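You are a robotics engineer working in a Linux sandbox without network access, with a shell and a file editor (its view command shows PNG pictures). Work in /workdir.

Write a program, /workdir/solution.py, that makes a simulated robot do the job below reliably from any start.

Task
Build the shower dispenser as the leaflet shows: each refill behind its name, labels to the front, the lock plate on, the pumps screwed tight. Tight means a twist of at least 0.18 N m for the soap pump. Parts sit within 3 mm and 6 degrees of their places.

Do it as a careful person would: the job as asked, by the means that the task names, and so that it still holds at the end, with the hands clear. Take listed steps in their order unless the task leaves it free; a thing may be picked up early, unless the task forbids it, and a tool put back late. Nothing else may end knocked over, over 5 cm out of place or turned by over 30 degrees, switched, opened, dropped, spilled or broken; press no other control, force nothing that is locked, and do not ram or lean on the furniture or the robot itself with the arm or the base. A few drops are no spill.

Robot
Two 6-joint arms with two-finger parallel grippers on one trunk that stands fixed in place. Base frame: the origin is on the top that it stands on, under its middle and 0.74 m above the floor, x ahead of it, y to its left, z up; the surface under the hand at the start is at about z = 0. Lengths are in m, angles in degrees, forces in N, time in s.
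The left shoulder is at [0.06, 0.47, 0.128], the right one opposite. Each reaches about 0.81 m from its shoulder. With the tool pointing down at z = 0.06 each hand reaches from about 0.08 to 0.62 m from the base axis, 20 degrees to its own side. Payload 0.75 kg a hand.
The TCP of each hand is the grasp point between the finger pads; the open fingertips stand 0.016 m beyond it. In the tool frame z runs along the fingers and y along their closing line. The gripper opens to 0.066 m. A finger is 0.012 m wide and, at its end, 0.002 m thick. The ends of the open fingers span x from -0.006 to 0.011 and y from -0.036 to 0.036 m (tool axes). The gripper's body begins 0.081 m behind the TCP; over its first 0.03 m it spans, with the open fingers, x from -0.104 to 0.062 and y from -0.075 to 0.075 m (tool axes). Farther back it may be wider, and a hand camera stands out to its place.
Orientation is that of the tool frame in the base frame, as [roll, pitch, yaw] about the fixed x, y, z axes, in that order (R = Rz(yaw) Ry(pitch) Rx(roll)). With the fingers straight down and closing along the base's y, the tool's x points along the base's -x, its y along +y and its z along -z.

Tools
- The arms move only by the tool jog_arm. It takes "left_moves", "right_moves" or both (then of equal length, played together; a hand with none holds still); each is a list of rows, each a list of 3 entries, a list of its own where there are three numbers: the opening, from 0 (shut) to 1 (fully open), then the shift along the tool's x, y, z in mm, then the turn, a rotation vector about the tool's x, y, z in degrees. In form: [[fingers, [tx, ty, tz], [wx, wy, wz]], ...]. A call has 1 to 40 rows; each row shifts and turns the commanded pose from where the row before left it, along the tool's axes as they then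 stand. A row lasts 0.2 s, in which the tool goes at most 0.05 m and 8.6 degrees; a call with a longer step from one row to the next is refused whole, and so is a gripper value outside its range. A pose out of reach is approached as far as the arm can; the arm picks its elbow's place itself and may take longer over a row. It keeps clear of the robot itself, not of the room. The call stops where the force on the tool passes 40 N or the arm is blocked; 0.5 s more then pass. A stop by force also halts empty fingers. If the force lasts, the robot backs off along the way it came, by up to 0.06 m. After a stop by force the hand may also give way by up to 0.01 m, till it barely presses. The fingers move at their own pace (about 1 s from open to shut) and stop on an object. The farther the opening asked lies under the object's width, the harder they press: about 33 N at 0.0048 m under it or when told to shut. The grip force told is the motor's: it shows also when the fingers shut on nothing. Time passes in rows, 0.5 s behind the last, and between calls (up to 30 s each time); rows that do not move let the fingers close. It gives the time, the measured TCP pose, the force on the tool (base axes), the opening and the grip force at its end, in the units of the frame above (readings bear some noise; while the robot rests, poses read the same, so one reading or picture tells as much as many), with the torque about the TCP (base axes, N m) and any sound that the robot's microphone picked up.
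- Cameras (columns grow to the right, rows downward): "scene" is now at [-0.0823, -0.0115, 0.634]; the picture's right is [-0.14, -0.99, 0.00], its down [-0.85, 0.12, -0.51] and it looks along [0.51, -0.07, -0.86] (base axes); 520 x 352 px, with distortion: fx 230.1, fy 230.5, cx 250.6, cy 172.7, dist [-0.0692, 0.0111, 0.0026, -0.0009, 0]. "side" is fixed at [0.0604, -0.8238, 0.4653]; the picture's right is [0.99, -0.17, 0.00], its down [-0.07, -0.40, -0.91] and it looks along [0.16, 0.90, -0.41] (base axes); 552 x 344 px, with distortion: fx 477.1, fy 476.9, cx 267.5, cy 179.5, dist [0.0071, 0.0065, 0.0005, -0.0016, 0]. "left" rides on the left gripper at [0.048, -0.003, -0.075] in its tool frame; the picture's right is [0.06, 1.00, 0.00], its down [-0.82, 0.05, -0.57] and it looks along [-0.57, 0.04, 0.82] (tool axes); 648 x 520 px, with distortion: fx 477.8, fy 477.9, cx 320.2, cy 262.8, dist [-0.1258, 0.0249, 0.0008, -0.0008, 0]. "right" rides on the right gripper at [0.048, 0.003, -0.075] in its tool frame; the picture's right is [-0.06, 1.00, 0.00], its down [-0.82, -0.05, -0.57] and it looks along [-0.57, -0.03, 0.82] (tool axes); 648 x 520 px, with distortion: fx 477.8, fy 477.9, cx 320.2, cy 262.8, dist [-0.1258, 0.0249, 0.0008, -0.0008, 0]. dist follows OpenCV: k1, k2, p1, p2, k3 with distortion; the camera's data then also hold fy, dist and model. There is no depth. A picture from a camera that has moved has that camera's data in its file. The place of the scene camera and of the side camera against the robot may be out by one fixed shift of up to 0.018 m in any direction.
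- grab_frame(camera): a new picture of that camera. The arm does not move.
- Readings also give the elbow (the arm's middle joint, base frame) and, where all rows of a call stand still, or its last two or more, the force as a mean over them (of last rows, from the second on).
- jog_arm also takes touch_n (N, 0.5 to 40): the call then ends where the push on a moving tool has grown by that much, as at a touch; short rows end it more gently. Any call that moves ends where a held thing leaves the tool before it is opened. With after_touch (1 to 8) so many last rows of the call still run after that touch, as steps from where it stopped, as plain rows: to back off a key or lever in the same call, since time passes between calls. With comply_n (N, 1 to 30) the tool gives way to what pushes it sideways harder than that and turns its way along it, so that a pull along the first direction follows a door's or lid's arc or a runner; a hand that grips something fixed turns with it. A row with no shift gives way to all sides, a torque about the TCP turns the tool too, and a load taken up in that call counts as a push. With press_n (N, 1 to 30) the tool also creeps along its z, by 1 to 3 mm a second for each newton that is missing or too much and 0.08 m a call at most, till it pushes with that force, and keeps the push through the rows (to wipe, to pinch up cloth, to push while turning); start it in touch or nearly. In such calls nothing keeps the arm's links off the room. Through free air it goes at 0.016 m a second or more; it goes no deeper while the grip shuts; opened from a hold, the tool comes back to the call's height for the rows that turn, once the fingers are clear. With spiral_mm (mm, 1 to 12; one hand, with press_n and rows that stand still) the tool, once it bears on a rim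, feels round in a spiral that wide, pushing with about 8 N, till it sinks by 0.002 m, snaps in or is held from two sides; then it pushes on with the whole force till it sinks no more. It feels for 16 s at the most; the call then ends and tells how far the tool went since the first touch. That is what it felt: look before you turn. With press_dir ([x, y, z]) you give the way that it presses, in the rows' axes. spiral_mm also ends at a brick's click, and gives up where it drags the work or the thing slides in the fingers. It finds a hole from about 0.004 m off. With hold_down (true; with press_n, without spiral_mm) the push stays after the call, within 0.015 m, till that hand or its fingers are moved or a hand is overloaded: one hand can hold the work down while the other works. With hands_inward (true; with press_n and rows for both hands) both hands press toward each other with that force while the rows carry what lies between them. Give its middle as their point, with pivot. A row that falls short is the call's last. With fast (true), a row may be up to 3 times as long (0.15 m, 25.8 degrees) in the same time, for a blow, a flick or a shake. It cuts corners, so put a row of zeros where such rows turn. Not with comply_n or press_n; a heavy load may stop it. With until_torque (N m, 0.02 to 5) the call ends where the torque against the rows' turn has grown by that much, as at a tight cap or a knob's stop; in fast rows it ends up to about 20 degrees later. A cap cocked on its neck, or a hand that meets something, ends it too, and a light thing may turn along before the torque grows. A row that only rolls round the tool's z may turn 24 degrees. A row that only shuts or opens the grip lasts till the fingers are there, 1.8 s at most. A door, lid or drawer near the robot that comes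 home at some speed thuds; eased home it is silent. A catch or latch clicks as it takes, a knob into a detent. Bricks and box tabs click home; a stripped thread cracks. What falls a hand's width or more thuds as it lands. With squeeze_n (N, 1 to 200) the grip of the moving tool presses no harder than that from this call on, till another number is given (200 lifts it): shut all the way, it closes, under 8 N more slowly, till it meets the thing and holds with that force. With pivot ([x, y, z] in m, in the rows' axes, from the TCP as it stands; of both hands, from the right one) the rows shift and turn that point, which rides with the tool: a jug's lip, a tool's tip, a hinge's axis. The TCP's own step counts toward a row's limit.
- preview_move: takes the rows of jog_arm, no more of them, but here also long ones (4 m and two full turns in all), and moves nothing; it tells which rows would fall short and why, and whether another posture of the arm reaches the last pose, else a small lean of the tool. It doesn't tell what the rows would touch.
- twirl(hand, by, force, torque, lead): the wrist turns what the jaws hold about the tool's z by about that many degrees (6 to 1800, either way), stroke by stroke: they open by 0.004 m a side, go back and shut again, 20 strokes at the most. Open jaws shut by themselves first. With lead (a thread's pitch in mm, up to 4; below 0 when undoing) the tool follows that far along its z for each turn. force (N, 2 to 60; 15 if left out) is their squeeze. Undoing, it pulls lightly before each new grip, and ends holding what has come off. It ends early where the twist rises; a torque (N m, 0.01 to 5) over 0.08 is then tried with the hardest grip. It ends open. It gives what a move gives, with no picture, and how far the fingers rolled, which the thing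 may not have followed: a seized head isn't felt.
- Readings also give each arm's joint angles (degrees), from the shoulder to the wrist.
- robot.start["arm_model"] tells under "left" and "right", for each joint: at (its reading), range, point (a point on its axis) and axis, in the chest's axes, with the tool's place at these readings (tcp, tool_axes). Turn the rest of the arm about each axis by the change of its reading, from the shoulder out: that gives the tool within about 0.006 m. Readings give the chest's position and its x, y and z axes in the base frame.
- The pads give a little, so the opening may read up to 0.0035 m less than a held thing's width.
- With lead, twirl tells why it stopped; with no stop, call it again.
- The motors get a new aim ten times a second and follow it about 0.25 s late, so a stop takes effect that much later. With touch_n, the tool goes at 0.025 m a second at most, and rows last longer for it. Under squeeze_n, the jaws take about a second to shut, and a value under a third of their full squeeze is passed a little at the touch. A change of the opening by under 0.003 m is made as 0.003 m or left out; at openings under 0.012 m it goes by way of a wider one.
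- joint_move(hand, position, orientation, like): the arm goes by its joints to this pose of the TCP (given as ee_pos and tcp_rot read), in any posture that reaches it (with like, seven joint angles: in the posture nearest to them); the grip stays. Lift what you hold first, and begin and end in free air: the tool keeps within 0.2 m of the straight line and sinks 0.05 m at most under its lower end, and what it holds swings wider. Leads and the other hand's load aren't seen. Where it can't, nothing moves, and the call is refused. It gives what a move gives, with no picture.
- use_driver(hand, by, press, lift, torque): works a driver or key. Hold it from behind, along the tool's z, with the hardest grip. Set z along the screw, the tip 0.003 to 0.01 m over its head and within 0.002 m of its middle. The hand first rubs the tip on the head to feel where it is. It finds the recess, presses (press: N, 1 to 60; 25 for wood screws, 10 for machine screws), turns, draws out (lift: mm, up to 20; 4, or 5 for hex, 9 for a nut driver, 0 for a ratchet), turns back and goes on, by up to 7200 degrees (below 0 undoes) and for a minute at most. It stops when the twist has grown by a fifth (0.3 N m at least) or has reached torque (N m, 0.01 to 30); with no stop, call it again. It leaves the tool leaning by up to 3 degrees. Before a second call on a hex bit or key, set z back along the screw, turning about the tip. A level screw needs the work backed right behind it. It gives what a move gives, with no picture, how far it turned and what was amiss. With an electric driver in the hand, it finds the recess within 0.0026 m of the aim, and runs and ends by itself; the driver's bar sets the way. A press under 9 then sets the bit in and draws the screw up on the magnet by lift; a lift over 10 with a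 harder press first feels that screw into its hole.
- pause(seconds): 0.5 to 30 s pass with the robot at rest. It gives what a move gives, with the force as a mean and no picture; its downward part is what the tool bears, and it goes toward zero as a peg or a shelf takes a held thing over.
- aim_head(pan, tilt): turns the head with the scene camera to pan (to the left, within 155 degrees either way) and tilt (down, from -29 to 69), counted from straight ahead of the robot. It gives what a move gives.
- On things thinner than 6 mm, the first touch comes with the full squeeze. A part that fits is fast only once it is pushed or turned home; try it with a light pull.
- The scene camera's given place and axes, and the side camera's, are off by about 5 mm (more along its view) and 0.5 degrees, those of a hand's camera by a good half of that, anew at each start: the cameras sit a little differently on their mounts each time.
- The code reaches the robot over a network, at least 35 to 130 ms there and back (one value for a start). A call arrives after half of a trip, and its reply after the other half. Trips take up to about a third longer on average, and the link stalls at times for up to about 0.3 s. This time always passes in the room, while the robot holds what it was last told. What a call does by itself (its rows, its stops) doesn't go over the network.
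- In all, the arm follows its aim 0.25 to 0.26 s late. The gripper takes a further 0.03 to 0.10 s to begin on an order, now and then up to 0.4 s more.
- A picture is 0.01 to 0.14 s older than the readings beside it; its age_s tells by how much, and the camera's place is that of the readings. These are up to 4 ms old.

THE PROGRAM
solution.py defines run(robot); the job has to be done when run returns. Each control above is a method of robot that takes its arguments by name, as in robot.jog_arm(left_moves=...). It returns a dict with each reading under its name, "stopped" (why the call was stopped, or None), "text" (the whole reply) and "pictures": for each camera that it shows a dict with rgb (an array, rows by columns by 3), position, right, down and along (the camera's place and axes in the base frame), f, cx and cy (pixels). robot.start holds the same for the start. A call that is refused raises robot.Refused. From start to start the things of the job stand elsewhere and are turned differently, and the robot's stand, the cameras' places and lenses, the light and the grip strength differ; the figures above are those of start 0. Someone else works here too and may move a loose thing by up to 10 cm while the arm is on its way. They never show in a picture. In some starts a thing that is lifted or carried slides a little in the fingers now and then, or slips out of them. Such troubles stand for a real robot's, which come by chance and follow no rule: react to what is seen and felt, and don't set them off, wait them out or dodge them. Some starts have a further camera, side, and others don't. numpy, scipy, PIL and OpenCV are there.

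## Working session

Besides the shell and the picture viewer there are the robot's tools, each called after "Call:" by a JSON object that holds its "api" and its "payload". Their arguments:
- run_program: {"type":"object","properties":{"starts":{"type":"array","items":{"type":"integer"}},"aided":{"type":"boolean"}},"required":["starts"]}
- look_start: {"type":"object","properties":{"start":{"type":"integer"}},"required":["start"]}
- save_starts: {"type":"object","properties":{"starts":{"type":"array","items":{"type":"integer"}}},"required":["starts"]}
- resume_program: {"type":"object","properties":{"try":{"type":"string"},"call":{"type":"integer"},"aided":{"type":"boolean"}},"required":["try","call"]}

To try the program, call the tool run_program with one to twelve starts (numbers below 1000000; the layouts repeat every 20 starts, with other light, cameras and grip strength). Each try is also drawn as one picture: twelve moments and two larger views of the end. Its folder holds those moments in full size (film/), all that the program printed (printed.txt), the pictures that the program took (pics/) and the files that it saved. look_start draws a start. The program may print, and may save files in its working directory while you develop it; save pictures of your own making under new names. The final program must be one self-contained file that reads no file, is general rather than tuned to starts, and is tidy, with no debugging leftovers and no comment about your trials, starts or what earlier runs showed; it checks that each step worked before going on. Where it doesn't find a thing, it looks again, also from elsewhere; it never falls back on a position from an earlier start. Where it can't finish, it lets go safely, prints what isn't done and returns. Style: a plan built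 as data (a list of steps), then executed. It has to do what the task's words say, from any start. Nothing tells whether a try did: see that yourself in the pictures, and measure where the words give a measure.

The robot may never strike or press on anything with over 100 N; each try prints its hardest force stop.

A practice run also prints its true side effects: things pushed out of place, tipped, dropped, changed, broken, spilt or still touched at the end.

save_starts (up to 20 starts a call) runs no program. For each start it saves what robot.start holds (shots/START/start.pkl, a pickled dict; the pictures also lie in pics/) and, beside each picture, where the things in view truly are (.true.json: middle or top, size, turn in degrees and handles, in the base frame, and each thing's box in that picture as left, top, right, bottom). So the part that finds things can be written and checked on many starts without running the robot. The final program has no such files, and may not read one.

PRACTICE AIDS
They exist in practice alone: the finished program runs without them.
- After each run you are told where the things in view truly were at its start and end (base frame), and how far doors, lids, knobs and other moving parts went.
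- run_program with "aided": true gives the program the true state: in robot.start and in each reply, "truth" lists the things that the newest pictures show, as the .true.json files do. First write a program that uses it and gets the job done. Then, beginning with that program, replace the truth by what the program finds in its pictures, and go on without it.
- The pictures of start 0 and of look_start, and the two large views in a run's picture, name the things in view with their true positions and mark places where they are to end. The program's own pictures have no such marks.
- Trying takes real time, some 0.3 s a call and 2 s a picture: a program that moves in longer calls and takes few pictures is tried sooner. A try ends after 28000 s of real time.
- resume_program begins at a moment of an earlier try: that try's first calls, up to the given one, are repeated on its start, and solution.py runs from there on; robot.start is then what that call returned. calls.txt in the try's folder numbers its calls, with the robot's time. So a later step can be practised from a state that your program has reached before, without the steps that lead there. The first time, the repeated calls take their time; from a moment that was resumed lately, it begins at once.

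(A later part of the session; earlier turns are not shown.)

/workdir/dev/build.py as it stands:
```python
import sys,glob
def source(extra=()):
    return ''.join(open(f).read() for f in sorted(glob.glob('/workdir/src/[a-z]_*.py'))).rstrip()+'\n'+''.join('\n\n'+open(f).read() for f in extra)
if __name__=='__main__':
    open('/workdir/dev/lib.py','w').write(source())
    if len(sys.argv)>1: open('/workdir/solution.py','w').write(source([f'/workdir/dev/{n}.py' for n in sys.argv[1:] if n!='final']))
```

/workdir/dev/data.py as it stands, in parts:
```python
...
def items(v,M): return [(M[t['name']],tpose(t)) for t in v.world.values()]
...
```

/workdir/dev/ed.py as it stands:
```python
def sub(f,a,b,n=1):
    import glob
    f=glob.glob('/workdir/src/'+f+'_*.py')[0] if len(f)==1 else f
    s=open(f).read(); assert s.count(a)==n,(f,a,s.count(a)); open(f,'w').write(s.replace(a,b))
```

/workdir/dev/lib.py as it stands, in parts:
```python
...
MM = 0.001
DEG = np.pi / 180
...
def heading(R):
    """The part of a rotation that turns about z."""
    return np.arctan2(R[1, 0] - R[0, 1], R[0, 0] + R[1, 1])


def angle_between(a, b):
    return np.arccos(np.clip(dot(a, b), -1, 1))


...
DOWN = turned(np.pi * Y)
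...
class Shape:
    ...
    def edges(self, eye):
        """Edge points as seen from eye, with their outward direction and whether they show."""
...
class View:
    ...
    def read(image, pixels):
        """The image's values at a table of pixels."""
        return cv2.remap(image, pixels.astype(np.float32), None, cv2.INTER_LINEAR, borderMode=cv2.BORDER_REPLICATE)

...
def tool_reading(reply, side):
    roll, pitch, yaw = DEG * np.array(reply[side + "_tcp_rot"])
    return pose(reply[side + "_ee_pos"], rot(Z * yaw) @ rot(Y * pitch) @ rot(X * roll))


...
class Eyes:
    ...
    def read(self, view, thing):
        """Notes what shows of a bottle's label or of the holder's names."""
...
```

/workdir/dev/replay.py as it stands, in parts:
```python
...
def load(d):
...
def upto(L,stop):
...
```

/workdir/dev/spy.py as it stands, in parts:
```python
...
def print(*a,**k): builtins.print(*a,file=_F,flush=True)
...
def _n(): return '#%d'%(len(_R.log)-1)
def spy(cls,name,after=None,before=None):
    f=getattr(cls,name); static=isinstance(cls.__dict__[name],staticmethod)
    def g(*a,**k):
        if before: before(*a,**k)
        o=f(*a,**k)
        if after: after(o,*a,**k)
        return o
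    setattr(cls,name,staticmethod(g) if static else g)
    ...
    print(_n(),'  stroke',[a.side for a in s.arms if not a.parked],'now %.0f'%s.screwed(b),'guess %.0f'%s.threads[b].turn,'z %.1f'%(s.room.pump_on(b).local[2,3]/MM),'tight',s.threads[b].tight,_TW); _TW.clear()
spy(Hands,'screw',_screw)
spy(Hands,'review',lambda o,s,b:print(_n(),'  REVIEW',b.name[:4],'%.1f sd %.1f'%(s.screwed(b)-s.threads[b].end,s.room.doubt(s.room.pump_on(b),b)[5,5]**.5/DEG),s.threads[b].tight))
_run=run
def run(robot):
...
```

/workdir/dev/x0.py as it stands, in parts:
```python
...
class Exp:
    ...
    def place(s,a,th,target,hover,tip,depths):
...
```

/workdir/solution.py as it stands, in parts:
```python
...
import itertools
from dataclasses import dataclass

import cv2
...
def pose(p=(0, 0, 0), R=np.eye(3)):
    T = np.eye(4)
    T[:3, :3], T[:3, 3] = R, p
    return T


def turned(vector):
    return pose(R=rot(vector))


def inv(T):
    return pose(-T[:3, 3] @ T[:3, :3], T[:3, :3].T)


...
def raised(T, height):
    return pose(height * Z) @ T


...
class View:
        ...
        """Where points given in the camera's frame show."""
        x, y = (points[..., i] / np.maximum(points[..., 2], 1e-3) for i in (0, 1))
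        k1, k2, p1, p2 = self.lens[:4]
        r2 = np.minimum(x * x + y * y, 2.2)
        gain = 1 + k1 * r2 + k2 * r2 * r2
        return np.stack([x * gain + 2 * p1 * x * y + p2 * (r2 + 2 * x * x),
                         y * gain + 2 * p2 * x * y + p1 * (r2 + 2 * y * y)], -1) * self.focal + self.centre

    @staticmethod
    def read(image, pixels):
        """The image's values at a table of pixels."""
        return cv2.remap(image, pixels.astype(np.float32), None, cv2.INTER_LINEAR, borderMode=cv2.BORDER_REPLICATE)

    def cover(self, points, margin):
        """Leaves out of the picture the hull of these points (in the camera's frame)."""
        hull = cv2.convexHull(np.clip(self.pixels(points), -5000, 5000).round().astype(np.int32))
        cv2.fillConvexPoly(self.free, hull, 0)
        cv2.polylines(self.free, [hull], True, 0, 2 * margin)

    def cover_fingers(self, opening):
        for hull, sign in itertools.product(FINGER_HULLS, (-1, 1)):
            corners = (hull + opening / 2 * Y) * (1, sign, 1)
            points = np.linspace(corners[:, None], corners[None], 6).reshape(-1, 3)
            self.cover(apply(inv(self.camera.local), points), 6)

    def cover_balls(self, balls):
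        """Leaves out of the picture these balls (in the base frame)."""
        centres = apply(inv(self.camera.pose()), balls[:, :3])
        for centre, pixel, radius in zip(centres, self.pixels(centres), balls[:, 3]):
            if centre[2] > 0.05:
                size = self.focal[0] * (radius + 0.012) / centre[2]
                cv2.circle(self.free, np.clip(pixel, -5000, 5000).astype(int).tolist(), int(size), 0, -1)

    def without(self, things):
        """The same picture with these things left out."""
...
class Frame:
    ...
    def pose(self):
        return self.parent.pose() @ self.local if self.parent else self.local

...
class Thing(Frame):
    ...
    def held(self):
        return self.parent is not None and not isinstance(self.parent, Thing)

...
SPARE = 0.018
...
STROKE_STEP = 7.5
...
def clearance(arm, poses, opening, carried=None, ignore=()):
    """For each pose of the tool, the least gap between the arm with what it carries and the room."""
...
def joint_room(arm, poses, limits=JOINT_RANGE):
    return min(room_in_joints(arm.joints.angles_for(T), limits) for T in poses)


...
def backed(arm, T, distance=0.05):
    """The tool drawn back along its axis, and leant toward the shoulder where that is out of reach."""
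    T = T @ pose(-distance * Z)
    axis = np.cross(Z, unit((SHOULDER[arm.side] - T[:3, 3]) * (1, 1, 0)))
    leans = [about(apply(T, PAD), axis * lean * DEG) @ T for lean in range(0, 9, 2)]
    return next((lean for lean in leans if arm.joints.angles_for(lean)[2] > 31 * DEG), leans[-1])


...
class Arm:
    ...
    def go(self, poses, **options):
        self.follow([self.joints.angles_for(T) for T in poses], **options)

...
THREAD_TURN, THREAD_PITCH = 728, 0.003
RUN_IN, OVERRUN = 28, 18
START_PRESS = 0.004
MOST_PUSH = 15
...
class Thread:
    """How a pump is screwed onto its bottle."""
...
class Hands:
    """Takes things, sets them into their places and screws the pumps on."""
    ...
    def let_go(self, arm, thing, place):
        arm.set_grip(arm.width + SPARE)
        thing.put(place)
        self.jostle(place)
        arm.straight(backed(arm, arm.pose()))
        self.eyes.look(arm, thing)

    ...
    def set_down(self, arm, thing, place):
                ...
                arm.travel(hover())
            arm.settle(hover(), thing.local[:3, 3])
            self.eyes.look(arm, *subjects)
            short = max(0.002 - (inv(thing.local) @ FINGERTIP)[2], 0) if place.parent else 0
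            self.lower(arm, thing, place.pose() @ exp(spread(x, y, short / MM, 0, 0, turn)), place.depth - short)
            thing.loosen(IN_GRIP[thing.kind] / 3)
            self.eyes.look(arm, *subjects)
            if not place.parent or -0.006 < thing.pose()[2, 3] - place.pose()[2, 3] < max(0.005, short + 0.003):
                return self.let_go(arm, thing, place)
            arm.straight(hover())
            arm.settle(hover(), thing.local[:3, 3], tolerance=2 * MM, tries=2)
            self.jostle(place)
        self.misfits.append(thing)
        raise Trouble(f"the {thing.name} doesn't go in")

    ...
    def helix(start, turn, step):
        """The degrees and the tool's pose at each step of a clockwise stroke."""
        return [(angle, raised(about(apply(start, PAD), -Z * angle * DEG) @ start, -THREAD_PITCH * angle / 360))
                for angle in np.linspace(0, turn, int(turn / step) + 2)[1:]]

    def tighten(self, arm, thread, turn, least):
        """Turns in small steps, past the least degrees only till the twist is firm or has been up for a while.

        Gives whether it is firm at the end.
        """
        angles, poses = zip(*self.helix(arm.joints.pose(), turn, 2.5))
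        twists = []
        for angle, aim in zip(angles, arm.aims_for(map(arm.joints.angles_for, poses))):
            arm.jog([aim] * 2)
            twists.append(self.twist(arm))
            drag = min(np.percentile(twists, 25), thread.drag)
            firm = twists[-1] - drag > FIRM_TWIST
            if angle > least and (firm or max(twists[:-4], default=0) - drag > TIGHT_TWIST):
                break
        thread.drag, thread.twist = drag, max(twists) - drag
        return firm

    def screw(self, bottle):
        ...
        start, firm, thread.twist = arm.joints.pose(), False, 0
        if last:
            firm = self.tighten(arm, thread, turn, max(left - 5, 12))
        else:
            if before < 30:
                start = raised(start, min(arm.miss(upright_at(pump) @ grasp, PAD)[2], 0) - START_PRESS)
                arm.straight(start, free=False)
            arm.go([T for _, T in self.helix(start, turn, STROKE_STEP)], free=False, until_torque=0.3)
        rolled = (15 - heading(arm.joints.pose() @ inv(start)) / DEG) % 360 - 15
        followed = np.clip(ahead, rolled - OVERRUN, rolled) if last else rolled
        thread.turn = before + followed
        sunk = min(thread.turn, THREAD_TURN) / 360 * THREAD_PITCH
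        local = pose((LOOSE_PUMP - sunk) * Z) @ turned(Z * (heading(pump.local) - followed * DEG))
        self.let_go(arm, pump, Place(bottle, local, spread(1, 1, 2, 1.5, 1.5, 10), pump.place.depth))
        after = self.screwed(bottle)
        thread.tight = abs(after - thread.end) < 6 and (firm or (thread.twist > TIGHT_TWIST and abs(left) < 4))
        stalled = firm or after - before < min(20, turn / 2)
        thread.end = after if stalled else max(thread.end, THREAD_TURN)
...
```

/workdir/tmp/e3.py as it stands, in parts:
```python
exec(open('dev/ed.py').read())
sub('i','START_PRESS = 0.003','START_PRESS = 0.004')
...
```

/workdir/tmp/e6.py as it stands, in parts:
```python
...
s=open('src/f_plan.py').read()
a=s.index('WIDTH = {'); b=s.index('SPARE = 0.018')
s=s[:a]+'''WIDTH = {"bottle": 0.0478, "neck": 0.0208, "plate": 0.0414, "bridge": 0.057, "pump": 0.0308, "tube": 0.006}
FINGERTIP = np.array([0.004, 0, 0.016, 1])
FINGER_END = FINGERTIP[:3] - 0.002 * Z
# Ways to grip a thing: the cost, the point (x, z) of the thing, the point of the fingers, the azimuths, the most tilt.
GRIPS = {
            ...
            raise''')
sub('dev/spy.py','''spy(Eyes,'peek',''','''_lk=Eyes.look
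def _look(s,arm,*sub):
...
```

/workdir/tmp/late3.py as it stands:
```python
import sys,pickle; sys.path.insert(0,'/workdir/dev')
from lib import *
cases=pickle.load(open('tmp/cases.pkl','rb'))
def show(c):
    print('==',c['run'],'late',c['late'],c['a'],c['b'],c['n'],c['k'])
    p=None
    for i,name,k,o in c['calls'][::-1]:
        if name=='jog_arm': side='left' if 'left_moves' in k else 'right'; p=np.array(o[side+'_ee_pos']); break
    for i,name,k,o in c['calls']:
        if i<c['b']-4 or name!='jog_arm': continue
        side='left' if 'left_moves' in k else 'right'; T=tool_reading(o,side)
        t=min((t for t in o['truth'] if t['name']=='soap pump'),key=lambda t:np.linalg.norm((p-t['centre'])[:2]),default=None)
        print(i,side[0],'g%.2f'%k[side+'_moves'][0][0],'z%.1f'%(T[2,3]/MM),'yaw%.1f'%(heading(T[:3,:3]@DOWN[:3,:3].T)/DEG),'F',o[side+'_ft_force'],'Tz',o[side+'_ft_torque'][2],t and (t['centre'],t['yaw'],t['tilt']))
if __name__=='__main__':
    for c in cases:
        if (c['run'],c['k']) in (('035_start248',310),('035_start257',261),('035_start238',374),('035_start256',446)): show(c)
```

```bash
cd /workdir && export OMP_NUM_THREADS=1 && cat > tmp/late5.py <<'E'
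exec(open('tmp/late3.py').read().split("if __name__")[0])
from scipy.stats import mannwhitneyu
def yawof(T): return heading(T[:3,:3]@DOWN[:3,:3].T)/DEG
def dy(a,b): return heading(b[:3,:3]@a[:3,:3].T)/DEG
rows=[]
for c in cases:
    if not(-4<=c['late']<=4 or 12<c['late']<23): continue
    J=[]
    for i,name,k,o in c['calls']:
        if name=='jog_arm':
            side='left' if 'left_moves' in k else 'right'
            J.append(dict(i=i,side=side,g=k[side+'_moves'][0][0],T=tool_reading(o,side),F=np.array(o[side+'_ft_force']),M=np.array(o[side+'_ft_torque']),o=o,rows=k[side+'_moves'],t=o['time_s'],ff=o[side+'_finger_force'],op=o[side+'_opening']))
    p=J[-1]['T'][:3,3]
    for j in J: j['tr']=min((t for t in j['o']['truth'] if t['name']=='soap pump'),key=lambda t:np.linalg.norm((p-t['centre'])[:2]),default=None)
    if any(j['tr'] is None for j in J): continue
    b=max(n for n,j in enumerate(J) if j['i']<=c['b']); 
    if J[b+1]['g']==0: continue
    cl=max(n for n in range(len(J)-1) if J[n]['g']>0)+1
    first=next(n for n,j in enumerate(J) if j['tr']['centre'][2]<.1105 and j['tr']['centre'][2]>.109 and np.linalg.norm((p-j['tr']['centre'])[:2])<.02)
    f=dict(Fset=J[b]['F'][2],Fmax=max(j['F'][2] for j in J[max(b-3,0):b+1]),Flat=np.linalg.norm(J[b]['F'][:2]),nseat=b-first,
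      dy_last=dy(J[b-1]['T'],J[b]['T']),dy_last2=dy(J[b-2]['T'],J[b-1]['T']),dy_open=dy(J[b]['T'],J[b+1]['T']),dz_open=(J[b+1]['T'][2,3]-J[b]['T'][2,3])/MM,
      dy_close=dy(J[cl-1]['T'],J[cl]['T']),dz_close=(J[cl]['T'][2,3]-J[cl-1]['T'][2,3])/MM,dxy_close=np.linalg.norm((J[cl]['T']-J[cl-1]['T'])[:2,3])/MM,
      Fclose=J[cl]['F'][2],dFclose=J[cl]['F'][2]-J[cl-1]['F'][2],Fpre=J[-2]['F'][2],Fend=J[-1]['F'][2],ff=J[cl]['ff'],op=J[cl]['op'],opset=J[b]['op'],
      zmax=max(j['tr']['centre'][2] for j in J[b:-1])/MM,zclose=J[cl]['tr']['centre'][2]/MM,tiltclose=J[cl]['tr']['tilt'],tiltset=J[b]['tr']['tilt'],tiltfree=J[b+2]['tr']['tilt'],
      dyaw_truth=J[-2]['tr']['yaw']-J[b]['tr']['yaw'],dyaw_truth0=J[b]['tr']['yaw']-J[first]['tr']['yaw'],
      lean=angle_between(J[cl]['T'][:3,2],-Z)/DEG,leanset=angle_between(J[b]['T'][:3,2],-Z)/DEG,left=J[cl]['side']=='left',leftset=J[b]['side']=='left',wait=J[cl]['t']-J[b]['t'],
      zgrip=J[cl]['T'][2,3]/MM,Mz=J[cl]['M'][2],Mzset=J[b]['M'][2],Mzpre=J[-2]['M'][2],dMz=J[cl]['M'][2]-J[cl-1]['M'][2],Mxy=np.linalg.norm((J[cl]['M']-J[cl-1]['M'])[:2]),
      row0=J[-1]['rows'][0][2][2],row1=J[-1]['rows'][1][2][2],nrows=len(J[-1]['rows']),run=int(c['run'][:3]),
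      azi=abs(np.cos((yawof(J[cl]['T'])-J[cl]['tr']['yaw'])*DEG)),tclose=J[cl]['t']-J[cl-1]['t'],phase=(J[-2]['t']*10)%1,nset=b)
    rows.append((c['late']>8,f,c))
y=np.array([r[0] for r in rows]); print(len(y),y.mean())
out=[]
for k in rows[0][1]:
    x=np.array([float(r[1][k]) for r in rows]); u=mannwhitneyu(x[y],x[~y])
    out.append((u.pvalue,k,u.statistic/y.sum()/(~y).sum(),np.percentile(x[~y],[10,50,90]).round(2),np.percentile(x[y],[10,50,90]).round(2)))
for o in sorted(out,key=lambda o:o[0])[:18]: print('%.4f %-12s auc %.2f'%o[:3],*o[3:])
E
python tmp/late5.py
```

```text
308 0.21103896103896103
0.0000 dz_close     auc 0.76 [-1.5 -0.2  0.2] [-1.06  0.3   2.08]
0.0000 Fclose       auc 0.25 [-0.3   1.4   6.08] [-0.76  0.2   0.96]
0.0000 zclose       auc 0.57 [110. 110. 110.] [110. 110. 111.]
0.0000 Fpre         auc 0.30 [-0.3   1.9   7.68] [-0.7   0.2   4.94]
0.0001 zmax         auc 0.56 [110. 110. 110.] [110. 110. 111.]
0.0038 dFclose      auc 0.38 [-1.7   0.9   4.56] [-3.02 -0.5   3.8 ]
0.0069 nrows        auc 0.41 [36. 40. 40.] [25.8 40.  40. ]
0.0080 Mxy          auc 0.39 [0.07 0.16 0.32] [0.05 0.14 0.25]
0.0090 Flat         auc 0.61 [1.23 3.74 7.16] [1.19 4.74 8.57]
0.0121 dxy_close    auc 0.60 [0.2  0.5  1.21] [0.22 0.63 1.59]
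0.0164 Fset         auc 0.40 [ 4.34 10.2  13.76] [ 3.72  9.5  11.9 ]
0.0208 Fmax         auc 0.41 [ 4.82 10.4  13.76] [ 4.04  9.9  12.38]
0.0431 lean         auc 0.58 [0.87 2.4  4.85] [ 0.9   2.64 10.46]
0.0691 Fend         auc 0.43 [-0.2  2.8  6. ] [-0.3   2.4   5.12]
0.0754 azi          auc 0.57 [0.12 0.49 0.64] [0.23 0.51 0.64]
0.1266 dy_close     auc 0.56 [-0.1  0.   0.1] [-0.1   0.    0.11]
0.1377 zgrip        auc 0.56 [145.7 148.5 151.2] [145.5  149.4  151.86]
0.1446 Mzset        auc 0.56 [-0.1  0.   0.1] [-0.09  0.01  0.1 ]
```

```bash
cd /workdir && export OMP_NUM_THREADS=1 && sed -i "s/nset=b)/nset=b,dz_last=(J[cl-1]['T'][2,3]-J[cl-2]['T'][2,3])\/MM,dzp=(J[-2]['T'][2,3]-J[cl]['T'][2,3])\/MM)/" tmp/late5.py && cat >> tmp/late5.py <<'E'
def table(k,edges):
    x=np.array([float(r[1][k]) for r in rows]); print(k,' | '.join('%g..%g: %d/%d'%(a,b,y[(x>=a)&(x<b)].sum(),((x>=a)&(x<b)).sum()) for a,b in zip(edges,edges[1:])))
table('dz_close',[-9,-1.5,-.75,-.35,-.15,-.05,.05,.15,.35,.75,9]); table('dz_last',[-99,-20,-4,-2,-1,-.3,.3,1,2,4,99]); table('Fclose',[-9,0,.5,1,1.5,2,3,5,30])
print('late although sinking')
for l,f,c in rows:
    if l and (f['dz_close']<-.15 or f['Fclose']>1.5): print(c['run'],c['k'],*['%s %.1f'%(k,f[k]) for k in ('dz_last','dz_close','Fclose','Fpre','dxy_close','lean','zmax','Fset','dz_open','tiltclose','nseat')])
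print('prompt although rising')
for l,f,c in rows:
    if not l and (f['dz_close']>.25): print(c['run'],c['k'],*['%s %.1f'%(k,f[k]) for k in ('dz_last','dz_close','Fclose','Fpre','dxy_close','lean','zmax','Fset','dz_open','tiltclose','nseat')])
E
python tmp/late5.py | tail -n +20
```

```text
dz_close -9..-1.5: 4/30 | -1.5..-0.75: 4/40 | -0.75..-0.35: 4/43 | -0.35..-0.15: 3/45 | -0.15..-0.05: 3/32 | -0.05..0.05: 5/29 | 0.05..0.15: 4/25 | 0.15..0.35: 9/21 | 0.35..0.75: 11/21 | 0.75..9: 18/22
dz_last -99..-20: 13/85 | -20..-4: 1/13 | -4..-2: 4/46 | -2..-1: 4/48 | -1..-0.3: 2/24 | -0.3..0.3: 6/25 | 0.3..1: 4/10 | 1..2: 8/17 | 2..4: 14/27 | 4..99: 9/13
Fclose -9..0: 25/63 | 0..0.5: 21/66 | 0.5..1: 12/32 | 1..1.5: 1/20 | 1.5..2: 0/17 | 2..3: 3/29 | 3..5: 1/37 | 5..30: 2/44
late although sinking
024_start10 567 dz_last -1.7 dz_close -0.4 Fclose 3.8 Fpre 3.8 dxy_close 0.3 lean 3.3 zmax 110.0 Fset 11.9 dz_open -5.0 tiltclose 0.0 nseat 1.0
024_start4 268 dz_last -48.2 dz_close -0.2 Fclose -0.2 Fpre -0.2 dxy_close 1.3 lean 3.9 zmax 110.0 Fset 5.4 dz_open -2.6 tiltclose 1.0 nseat 1.0
027_start15 514 dz_last -44.8 dz_close -0.1 Fclose 2.4 Fpre 2.4 dxy_close 0.9 lean 0.8 zmax 110.0 Fset 8.0 dz_open -0.3 tiltclose 0.0 nseat 1.0
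029_start13 323 dz_last 6.9 dz_close -1.6 Fclose 0.8 Fpre 0.8 dxy_close 0.4 lean 10.5 zmax 110.0 Fset 4.9 dz_open -0.7 tiltclose 1.0 nseat 1.0
030_start165 383 dz_last -52.0 dz_close -0.7 Fclose 0.8 Fpre 0.8 dxy_close 0.1 lean 1.8 zmax 110.0 Fset 8.2 dz_open -3.1 tiltclose 0.0 nseat 1.0
030_start165 494 dz_last -50.9 dz_close -0.5 Fclose 2.7 Fpre 2.7 dxy_close 0.4 lean 1.9 zmax 110.0 Fset 14.3 dz_open -6.3 tiltclose 0.0 nseat 1.0
030_start168 286 dz_last -2.6 dz_close -1.0 Fclose 5.1 Fpre 5.1 dxy_close 0.1 lean 4.6 zmax 110.0 Fset 4.0 dz_open -1.8 tiltclose 0.0 nseat 1.0
031_start173 364 dz_last 3.1 dz_close 0.6 Fclose 6.6 Fpre 6.6 dxy_close 0.7 lean 10.4 zmax 110.0 Fset 7.4 dz_open -3.9 tiltclose 0.0 nseat 1.0
031_start175 374 dz_last -47.0 dz_close -1.1 Fclose 0.4 Fpre 0.4 dxy_close 0.5 lean 0.6 zmax 110.0 Fset 10.9 dz_open 0.2 tiltclose 0.0 nseat 1.0
031_start190 383 dz_last -54.2 dz_close -1.6 Fclose -0.5 Fpre -0.5 dxy_close 0.9 lean 3.1 zmax 110.0 Fset 10.0 dz_open -4.1 tiltclose 0.0 nseat 1.0
032_start202 325 dz_last -0.7 dz_close -0.7 Fclose 0.3 Fpre 0.3 dxy_close 1.1 lean 0.9 zmax 110.0 Fset 9.4 dz_open 0.0 tiltclose 0.0 nseat 1.0
032_start204 421 dz_last 0.5 dz_close -0.2 Fclose -0.9 Fpre -0.9 dxy_close 0.9 lean 17.6 zmax 110.0 Fset 9.9 dz_open -3.4 tiltclose 0.0 nseat 1.0
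033_start209 546 dz_last -2.9 dz_close -2.5 Fclose 2.3 Fpre 2.3 dxy_close 1.5 lean 0.4 zmax 110.0 Fset 4.1 dz_open -0.1 tiltclose 0.0 nseat 1.0
034_start236 246 dz_last 0.0 dz_close -1.6 Fclose -0.7 Fpre -0.7 dxy_close 1.6 lean 2.6 zmax 110.0 Fset 6.3 dz_open 0.0 tiltclose 0.0 nseat 1.0
035_start253 664 dz_last 0.0 dz_close -1.2 Fclose 0.6 Fpre 10.0 dxy_close 0.5 lean 2.6 zmax 110.0 Fset 12.7 dz_open -4.8 tiltclose 0.0 nseat 1.0
035_start254 430 dz_last 0.0 dz_close -1.1 Fclose -0.5 Fpre 4.7 dxy_close 0.4 lean 2.8 zmax 110.0 Fset 11.4 dz_open 0.0 tiltclose 0.0 nseat 1.0
035_start257 478 dz_last -1.1 dz_close -0.2 Fclose 0.1 Fpre 8.5 dxy_close 0.4 lean 2.1 zmax 110.0 Fset 17.0 dz_open 0.0 tiltclose 0.0 nseat 1.0
prompt although rising
023_start11 269 dz_last 0.6 dz_close 0.4 Fclose 7.0 Fpre 7.0 dxy_close 0.6 lean 2.0 zmax 110.0 Fset 8.0 dz_open -0.3 tiltclose 0.0 nseat 1.0
023_start5 272 dz_last -2.1 dz_close 0.3 Fclose -0.7 Fpre -0.7 dxy_close 0.1 lean 2.6 zmax 110.0 Fset 4.0 dz_open -0.2 tiltclose 0.0 nseat 1.0
024_start9 389 dz_last 3.0 dz_close 0.3 Fclose -0.8 Fpre -0.8 dxy_close 0.7 lean 2.1 zmax 110.0 Fset 9.4 dz_open -0.1 tiltclose 0.0 nseat 1.0
028_start10 449 dz_last 1.2 dz_close 0.6 Fclose 2.5 Fpre 2.5 dxy_close 1.0 lean 3.3 zmax 110.0 Fset 11.6 dz_open -5.0 tiltclose 0.0 nseat 1.0
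028_start158 366 dz_last 3.2 dz_close 0.5 Fclose 0.8 Fpre 0.8 dxy_close 0.4 lean 4.3 zmax 110.0 Fset 10.6 dz_open -3.8 tiltclose 0.0 nseat 1.0
028_start159 508 dz_last -0.4 dz_close 0.6 Fclose 0.1 Fpre 0.1 dxy_close 0.3 lean 1.6 zmax 110.0 Fset 8.9 dz_open -2.5 tiltclose 0.0 nseat 1.0
029_start8 534 dz_last 2.0 dz_close 0.4 Fclose 1.6 Fpre 1.6 dxy_close 0.8 lean 5.2 zmax 110.0 Fset 5.8 dz_open -5.2 tiltclose 0.0 nseat 1.0
030_start164 465 dz_last 2.8 dz_close 1.0 Fclose -0.2 Fpre -0.2 dxy_close 0.4 lean 18.0 zmax 110.0 Fset 4.0 dz_open -1.8 tiltclose 0.0 nseat 1.0
030_start169 269 dz_last -0.7 dz_close 0.7 Fclose -0.2 Fpre -0.2 dxy_close 0.8 lean 2.1 zmax 110.0 Fset 7.4 dz_open -0.7 tiltclose 0.0 nseat 3.0
031_start172 381 dz_last -1.5 dz_close 0.3 Fclose -0.7 Fpre -0.7 dxy_close 0.7 lean 3.1 zmax 110.0 Fset 10.0 dz_open -5.3 tiltclose 0.0 nseat 1.0
031_start173 620 dz_last -1.5 dz_close 0.3 Fclose 3.1 Fpre 3.1 dxy_close 0.6 lean 3.1 zmax 110.0 Fset 12.6 dz_open -5.8 tiltclose 0.0 nseat 1.0
031_start174 294 dz_last -0.5 dz_close 0.4 Fclose 0.0 Fpre 0.0 dxy_close 0.7 lean 31.9 zmax 110.0 Fset 10.0 dz_open 0.1 tiltclose 0.0 nseat 1.0
032_start201 408 dz_last 7.2 dz_close 5.5 Fclose 6.1 Fpre 6.1 dxy_close 0.3 lean 7.1 zmax 110.0 Fset 3.3 dz_open 0.5 tiltclose 0.0 nseat 1.0
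032_start202 441 dz_last 0.4 dz_close 0.6 Fclose 0.6 Fpre 0.6 dxy_close 1.0 lean 1.2 zmax 110.0 Fset 12.7 dz_open 0.0 tiltclose 0.0 nseat 1.0
033_start213 319 dz_last 4.8 dz_close 2.4 Fclose 3.5 Fpre 3.5 dxy_close 0.4 lean 10.2 zmax 110.0 Fset 8.3 dz_open -6.5 tiltclose 0.0 nseat 1.0
033_start214 445 dz_last 1.4 dz_close 0.3 Fclose -0.5 Fpre -0.5 dxy_close 0.3 lean 2.4 zmax 110.0 Fset 11.2 dz_open 0.1 tiltclose 0.0 nseat 1.0
033_start216 475 dz_last -1.7 dz_close 0.6 Fclose 2.1 Fpre 2.1 dxy_close 0.4 lean 2.7 zmax 110.0 Fset 10.7 dz_open 0.0 tiltclose 0.0 nseat 1.0
033_start219 253 dz_last 3.2 dz_close 1.8 Fclose -0.3 Fpre -0.3 dxy_close 2.2 lean 2.2 zmax 110.0 Fset 5.0 dz_open -2.9 tiltclose 1.0 nseat 1.0
035_start239 273 dz_last 3.3 dz_close 0.4 Fclose 0.4 Fpre 11.7 dxy_close 0.9 lean 1.8 zmax 110.0 Fset 5.9 dz_open -7.4 tiltclose 0.0 nseat 4.0
```

```bash
cd /workdir && export OMP_NUM_THREADS=1 && cat > tmp/late6.py <<'E'
exec(open('tmp/late3.py').read().split("if __name__")[0])
import collections
errs=[]
for c in cases:
    if c['run']<'028': continue
    J=[(i,k,o) for i,n,k,o in c['calls'] if n=='jog_arm']
    side='left' if 'left_moves' in J[-1][1] else 'right'; p=np.array(J[-1][2][side+'_ee_pos'])
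    i,k,o=[j for j in J if j[0]<=c['b']][-1]
    t=min((t for t in o['truth'] if t['name']=='soap pump'),key=lambda t:np.linalg.norm((p-t['centre'])[:2]))
    h=[t for t in o['truth'] if 'holder' in t['name']]
    if not h: continue
    e=(t['yaw']-h[0]['yaw']-8+180)%360-180; errs.append(e)
    if abs(e)>3:
        print(c['run'],c['a'],'err',e,'late',c['late'],[l.split(None,1)[1][:70] for l in c['lines'] if 'lower' in l or ' set [' in l][:3])
print(sorted(collections.Counter(errs).items()))
E
python tmp/late6.py
```

```text
032_start205 473 err -72.0 late -2 ['lower from [ 1.78 -1.7  95.62 -0.28  0.12  0.28]', 'lowered [ 0.19  2.15  0.34  1.32 -0.69  0.06] [-1.2, 1.9, 10.7]', 'set [ 0.3   0.1   0.38  0.2  -0.26 -0.52]']
035_start239 559 err 4.0 late -1 ['lower from [-0.1  -0.51 95.76  0.46 -0.41 -0.72]', 'lowered [-0.75 -2.53  1.16 -0.51 -0.15 -0.27] [1.9, 1.8, 12.3]', 'set [ 0.06  0.05  1.64  0.26 -0.41  5.17]']
035_start246 441 err -13.0 late 0 ['lower from [-0.32  0.45 93.76  0.02  0.13  0.03]', 'lowered [-1.27  0.58  0.5   0.48  0.55  0.06] [-0.1, 1.8, 15.1]', 'set [  0.19  -0.33   1.17  -0.07  -0.55 -13.02]']
[(-72.0, 1), (-13.0, 1), (-1.0, 30), (0.0, 181), (1.0, 52), (2.0, 3), (3.0, 1), (4.0, 1)]
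```

```bash
cd /workdir && export OMP_NUM_THREADS=1 && cp solution.py dev/old/036.py && cp -r src tmp/src036 && cat dev/ed.py && python - <<'E'
exec(open('dev/ed.py').read())
sub('a','from dataclasses import dataclass\n','from dataclasses import dataclass, replace\n')
sub('i','RUN_IN, OVERRUN = 28, 18\n','FIRST_TURN, RUN_IN, OVERRUN = 50, 28, 18\n')
sub('i','''                return self.let_go(arm, thing, place)
''','''                return (self.start_thread if place.parent in self.room.bottles else self.let_go)(arm, thing, place)
''')
sub('i','''    def tighten(self''','''    @staticmethod
    def rolled(arm, start):
        """The degrees by which the tool has turned clockwise from a pose."""
        return (15 - heading(arm.joints.pose() @ inv(start)) / DEG) % 360 - 15

    def start_thread(self, arm, pump, place):
        """Turns a pump while it is still pressed on, and lets go; a new grip could lift it off the thread's start."""
        def roomy(T):
            poses = [T, backed(arm, T)]
            return joint_room(arm, poses) > 0 and clearance(arm, poses, arm.width + SPARE).min() > 0

        start = arm.joints.pose()
        way = itertools.takewhile(roomy, (T for _, T in self.helix(start, FIRST_TURN, STROKE_STEP)))
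        arm.go([raised(T, -START_PRESS) for T in (start, *way)], free=False, until_torque=0.3)
        turn = self.rolled(arm, start)
        self.let_go(arm, pump, replace(place, local=place.local @ turned(-Z * turn * DEG)))
        self.threads[place.parent] = Thread(heading(pump.local) + turn * DEG, turn)

    def tighten(self''')
sub('i','''        rolled = (15 - heading(arm.joints.pose() @ inv(start)) / DEG) % 360 - 15
        followed''','''        rolled = self.rolled(arm, start)
        followed''')
E
python dev/build.py && cat > tmp/ft.py <<'E'
import os,sys
os.environ['LIB']='035'
exec(open('/workdir/dev/replay.py').read())
_lg=Hands.let_go
def lg(s,arm,pump,place):
    if pump.held() and place.parent in s.room.bottles:
        start=arm.joints.pose(); out=[]
        for a,T in [(0,start)]+s.helix(start,50,7.5):
            P=[T,backed(arm,T)]; out.append('%.0f/%.0f'%(joint_room(arm,P)/DEG,clearance(arm,P,arm.width+SPARE).min()/MM))
        print('  ',arm.side[0],*out,flush=True)
    return _lg(s,arm,pump,place)
Hands.let_go=lg
for d in sys.argv[1:]:
    print(d); upto(load(d),1e9)
E
(python tmp/ft.py 035_start238 035_start239 035_start240 > tmp/o1 2>&1 & python tmp/ft.py 035_start246 035_start247 035_start248 > tmp/o2 2>&1; wait); cat tmp/o1 tmp/o2 | cut -c1-150
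```

```text
def sub(f,a,b,n=1):
    import glob
    f=glob.glob('/workdir/src/'+f+'_*.py')[0] if len(f)==1 else f
    s=open(f).read(); assert s.count(a)==n,(f,a,s.count(a)); open(f,'w').write(s.replace(a,b))
035_start238
   r 37/9 36/9 34/9 31/9 28/9 23/9 17/9 8/9
   r 39/11 39/11 39/11 38/11 38/10 36/10 35/10 33/10
   r 24/11 28/11 28/11 27/11 27/11 27/10 27/11 26/11
The shampoo pump is screwed on by 727 degrees, with 0.32 N m.
The conditioner pump is screwed on by 727 degrees, with 0.31 N m.
The body wash pump is screwed on by 728 degrees, with 0.33 N m.
The dispenser is built.
035_start239
put the body wash behind its name: the body wash slipped out of the fingers
put the lock plate on: the lock plate is not where it was
   r 25/13 31/13 31/13 28/13 25/13 18/13 5/13 -14/12
   r 39/8 38/8 37/8 36/8 33/8 29/8 24/7 18/7
   r 30/11 28/11 26/11 23/11 21/11 19/11 16/11 14/11
The body wash pump is screwed on by 727 degrees, with 0.34 N m.
The conditioner pump is screwed on by 728 degrees, with 0.50 N m.
The shampoo pump is screwed on by 727 degrees, with 0.30 N m.
The dispenser is built.
035_start240
   r 40/10 39/10 39/10 37/10 36/9 33/9 28/9 23/9
   r 32/12 30/12 28/12 26/12 24/12 22/12 20/12 18/12
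   r 30/9 26/9 23/9 20/9 17/10 15/10 12/10 10/10
The body wash pump is screwed on by 731 degrees, with 0.47 N m.
The conditioner pump is screwed on by 729 degrees, with 0.39 N m.
The shampoo pump is screwed on by 728 degrees, with 0.37 N m.
The dispenser is built.
035_start246
   r 37/9 35/9 31/9 26/9 20/9 12/9 9/9 10/9
   r 31/11 30/11 30/11 30/11 30/11 30/11 30/11 29/11
   r 38/10 38/10 38/10 38/10 38/10 38/10 38/10 38/10
The shampoo pump is screwed on by 728 degrees, with 0.41 N m.
The conditioner pump is screwed on by 728 degrees, with 0.30 N m.
The body wash pump is screwed on by 728 degrees, with 0.38 N m.
The dispenser is built.
035_start247
   r 32/11 30/11 27/11 23/11 14/11 -0/9 -14/7 -14/7
   r 41/15 41/15 41/15 40/15 39/15 37/14 35/14 31/14
   r 31/16 34/16 32/16 30/16 27/16 25/16 21/16 17/16
The body wash pump is screwed on by 728 degrees, with 0.33 N m.
The conditioner pump is screwed on by 728 degrees, with 0.33 N m.
The shampoo pump is screwed on by 726 degrees, with 0.35 N m.
The dispenser is built.
035_start248
   r 21/13 16/13 6/12 -14/12 -14/12 -14/10 -14/7 -14/3
   r 32/10 29/10 23/10 13/10 9/10 -14/10 -14/10 -14/10
   r 36/10 35/10 33/10 32/10 30/10 27/10 24/10 21/10
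The shampoo pump is screwed on by 744 degrees, with 0.46 N m.
The conditioner pump is screwed on by 744 degrees, with 0.41 N m.
The body wash pump is screwed on by 727 degrees, with 0.30 N m.
The dispenser is built.
```

```bash
cd /workdir && python - <<'E'
s=open('dev/spy.py').read()
s=s.replace("spy(Hands,'screw',_screw)\n","spy(Hands,'screw',_screw)\nspy(Hands,'start_thread',lambda o,s,a,p,pl:print(_n(),'  started %.0f'%s.threads[pl.parent].turn))\n")
open('dev/spy.py','w').write(s)
E
python dev/build.py dbg spy && cp solution.py dev/old/037.py && python -c "import ast;ast.parse(open('/workdir/solution.py').read())" && cat dev/sm.py
```

```text
# compact summary of spy logs: python dev/sm.py 019 [v]
import sys,glob,re
for d in sorted(glob.glob('/workdir/runs/'+sys.argv[1]+'*')):
    print('==',d.split('/')[-1]); out=[]; low=[]
    for l in open(d+'/spy.txt'):
        l=l.rstrip(); n=l.split()[0] if l.strip() else ''
        if '  see' in l:
            for m in re.finditer(r'\*(\S+) +(-?\d\.\d\d)',l):
                if float(m[2])<.47: low.append(f'{n}{m[1]}{m[2]}')
        elif 'STEP' in l:
            if len(sys.argv)>2 and not 'see the' in l: out.append('\n'+n+' '+l.split('STEP')[1].strip()[:24]+':')
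        elif ' pick ' in l: w=l.split(); out.append(f'{"" if len(sys.argv)>2 else chr(10)+n+" "}{w[2][:4]}-{w[-3][0]}{w[-1]}')
        elif ' set_down ' in l: out.append('>'+l.split(' on ')[1][:4])
        elif ' lowered ' in l: out.append('%.0f'%float(l.split('[')[1].split()[2]))
        elif ' stroke ' in l:
            m=re.search(r"\['(.).*now (\S+) guess (\S+).*tight (\S+) (\[.*\])",l); t=eval(m[5])
            out.append(f'{m[1]}{m[2]}'+(f'({min(t):.2f}..{t[-1]:.2f},max{max(t):.2f})' if t else '')+'T'*(m[4]=='True'))
        elif ' vague ' in l: out.append('v'+l.split()[-1][:3])
        elif l.endswith('peek'): out.append('P')
        elif 'detect' in l:
            if int(n[1:])>12: out.append('D:'+l.split('detect')[1].split('(')[0].strip())
        elif any(k in l for k in ('picked','lower from','  set [',' signs')): pass
        else: out.append('!'+l.strip()[:110]+'!')
    print(' '.join(out)); print('low:',' '.join(low))
```

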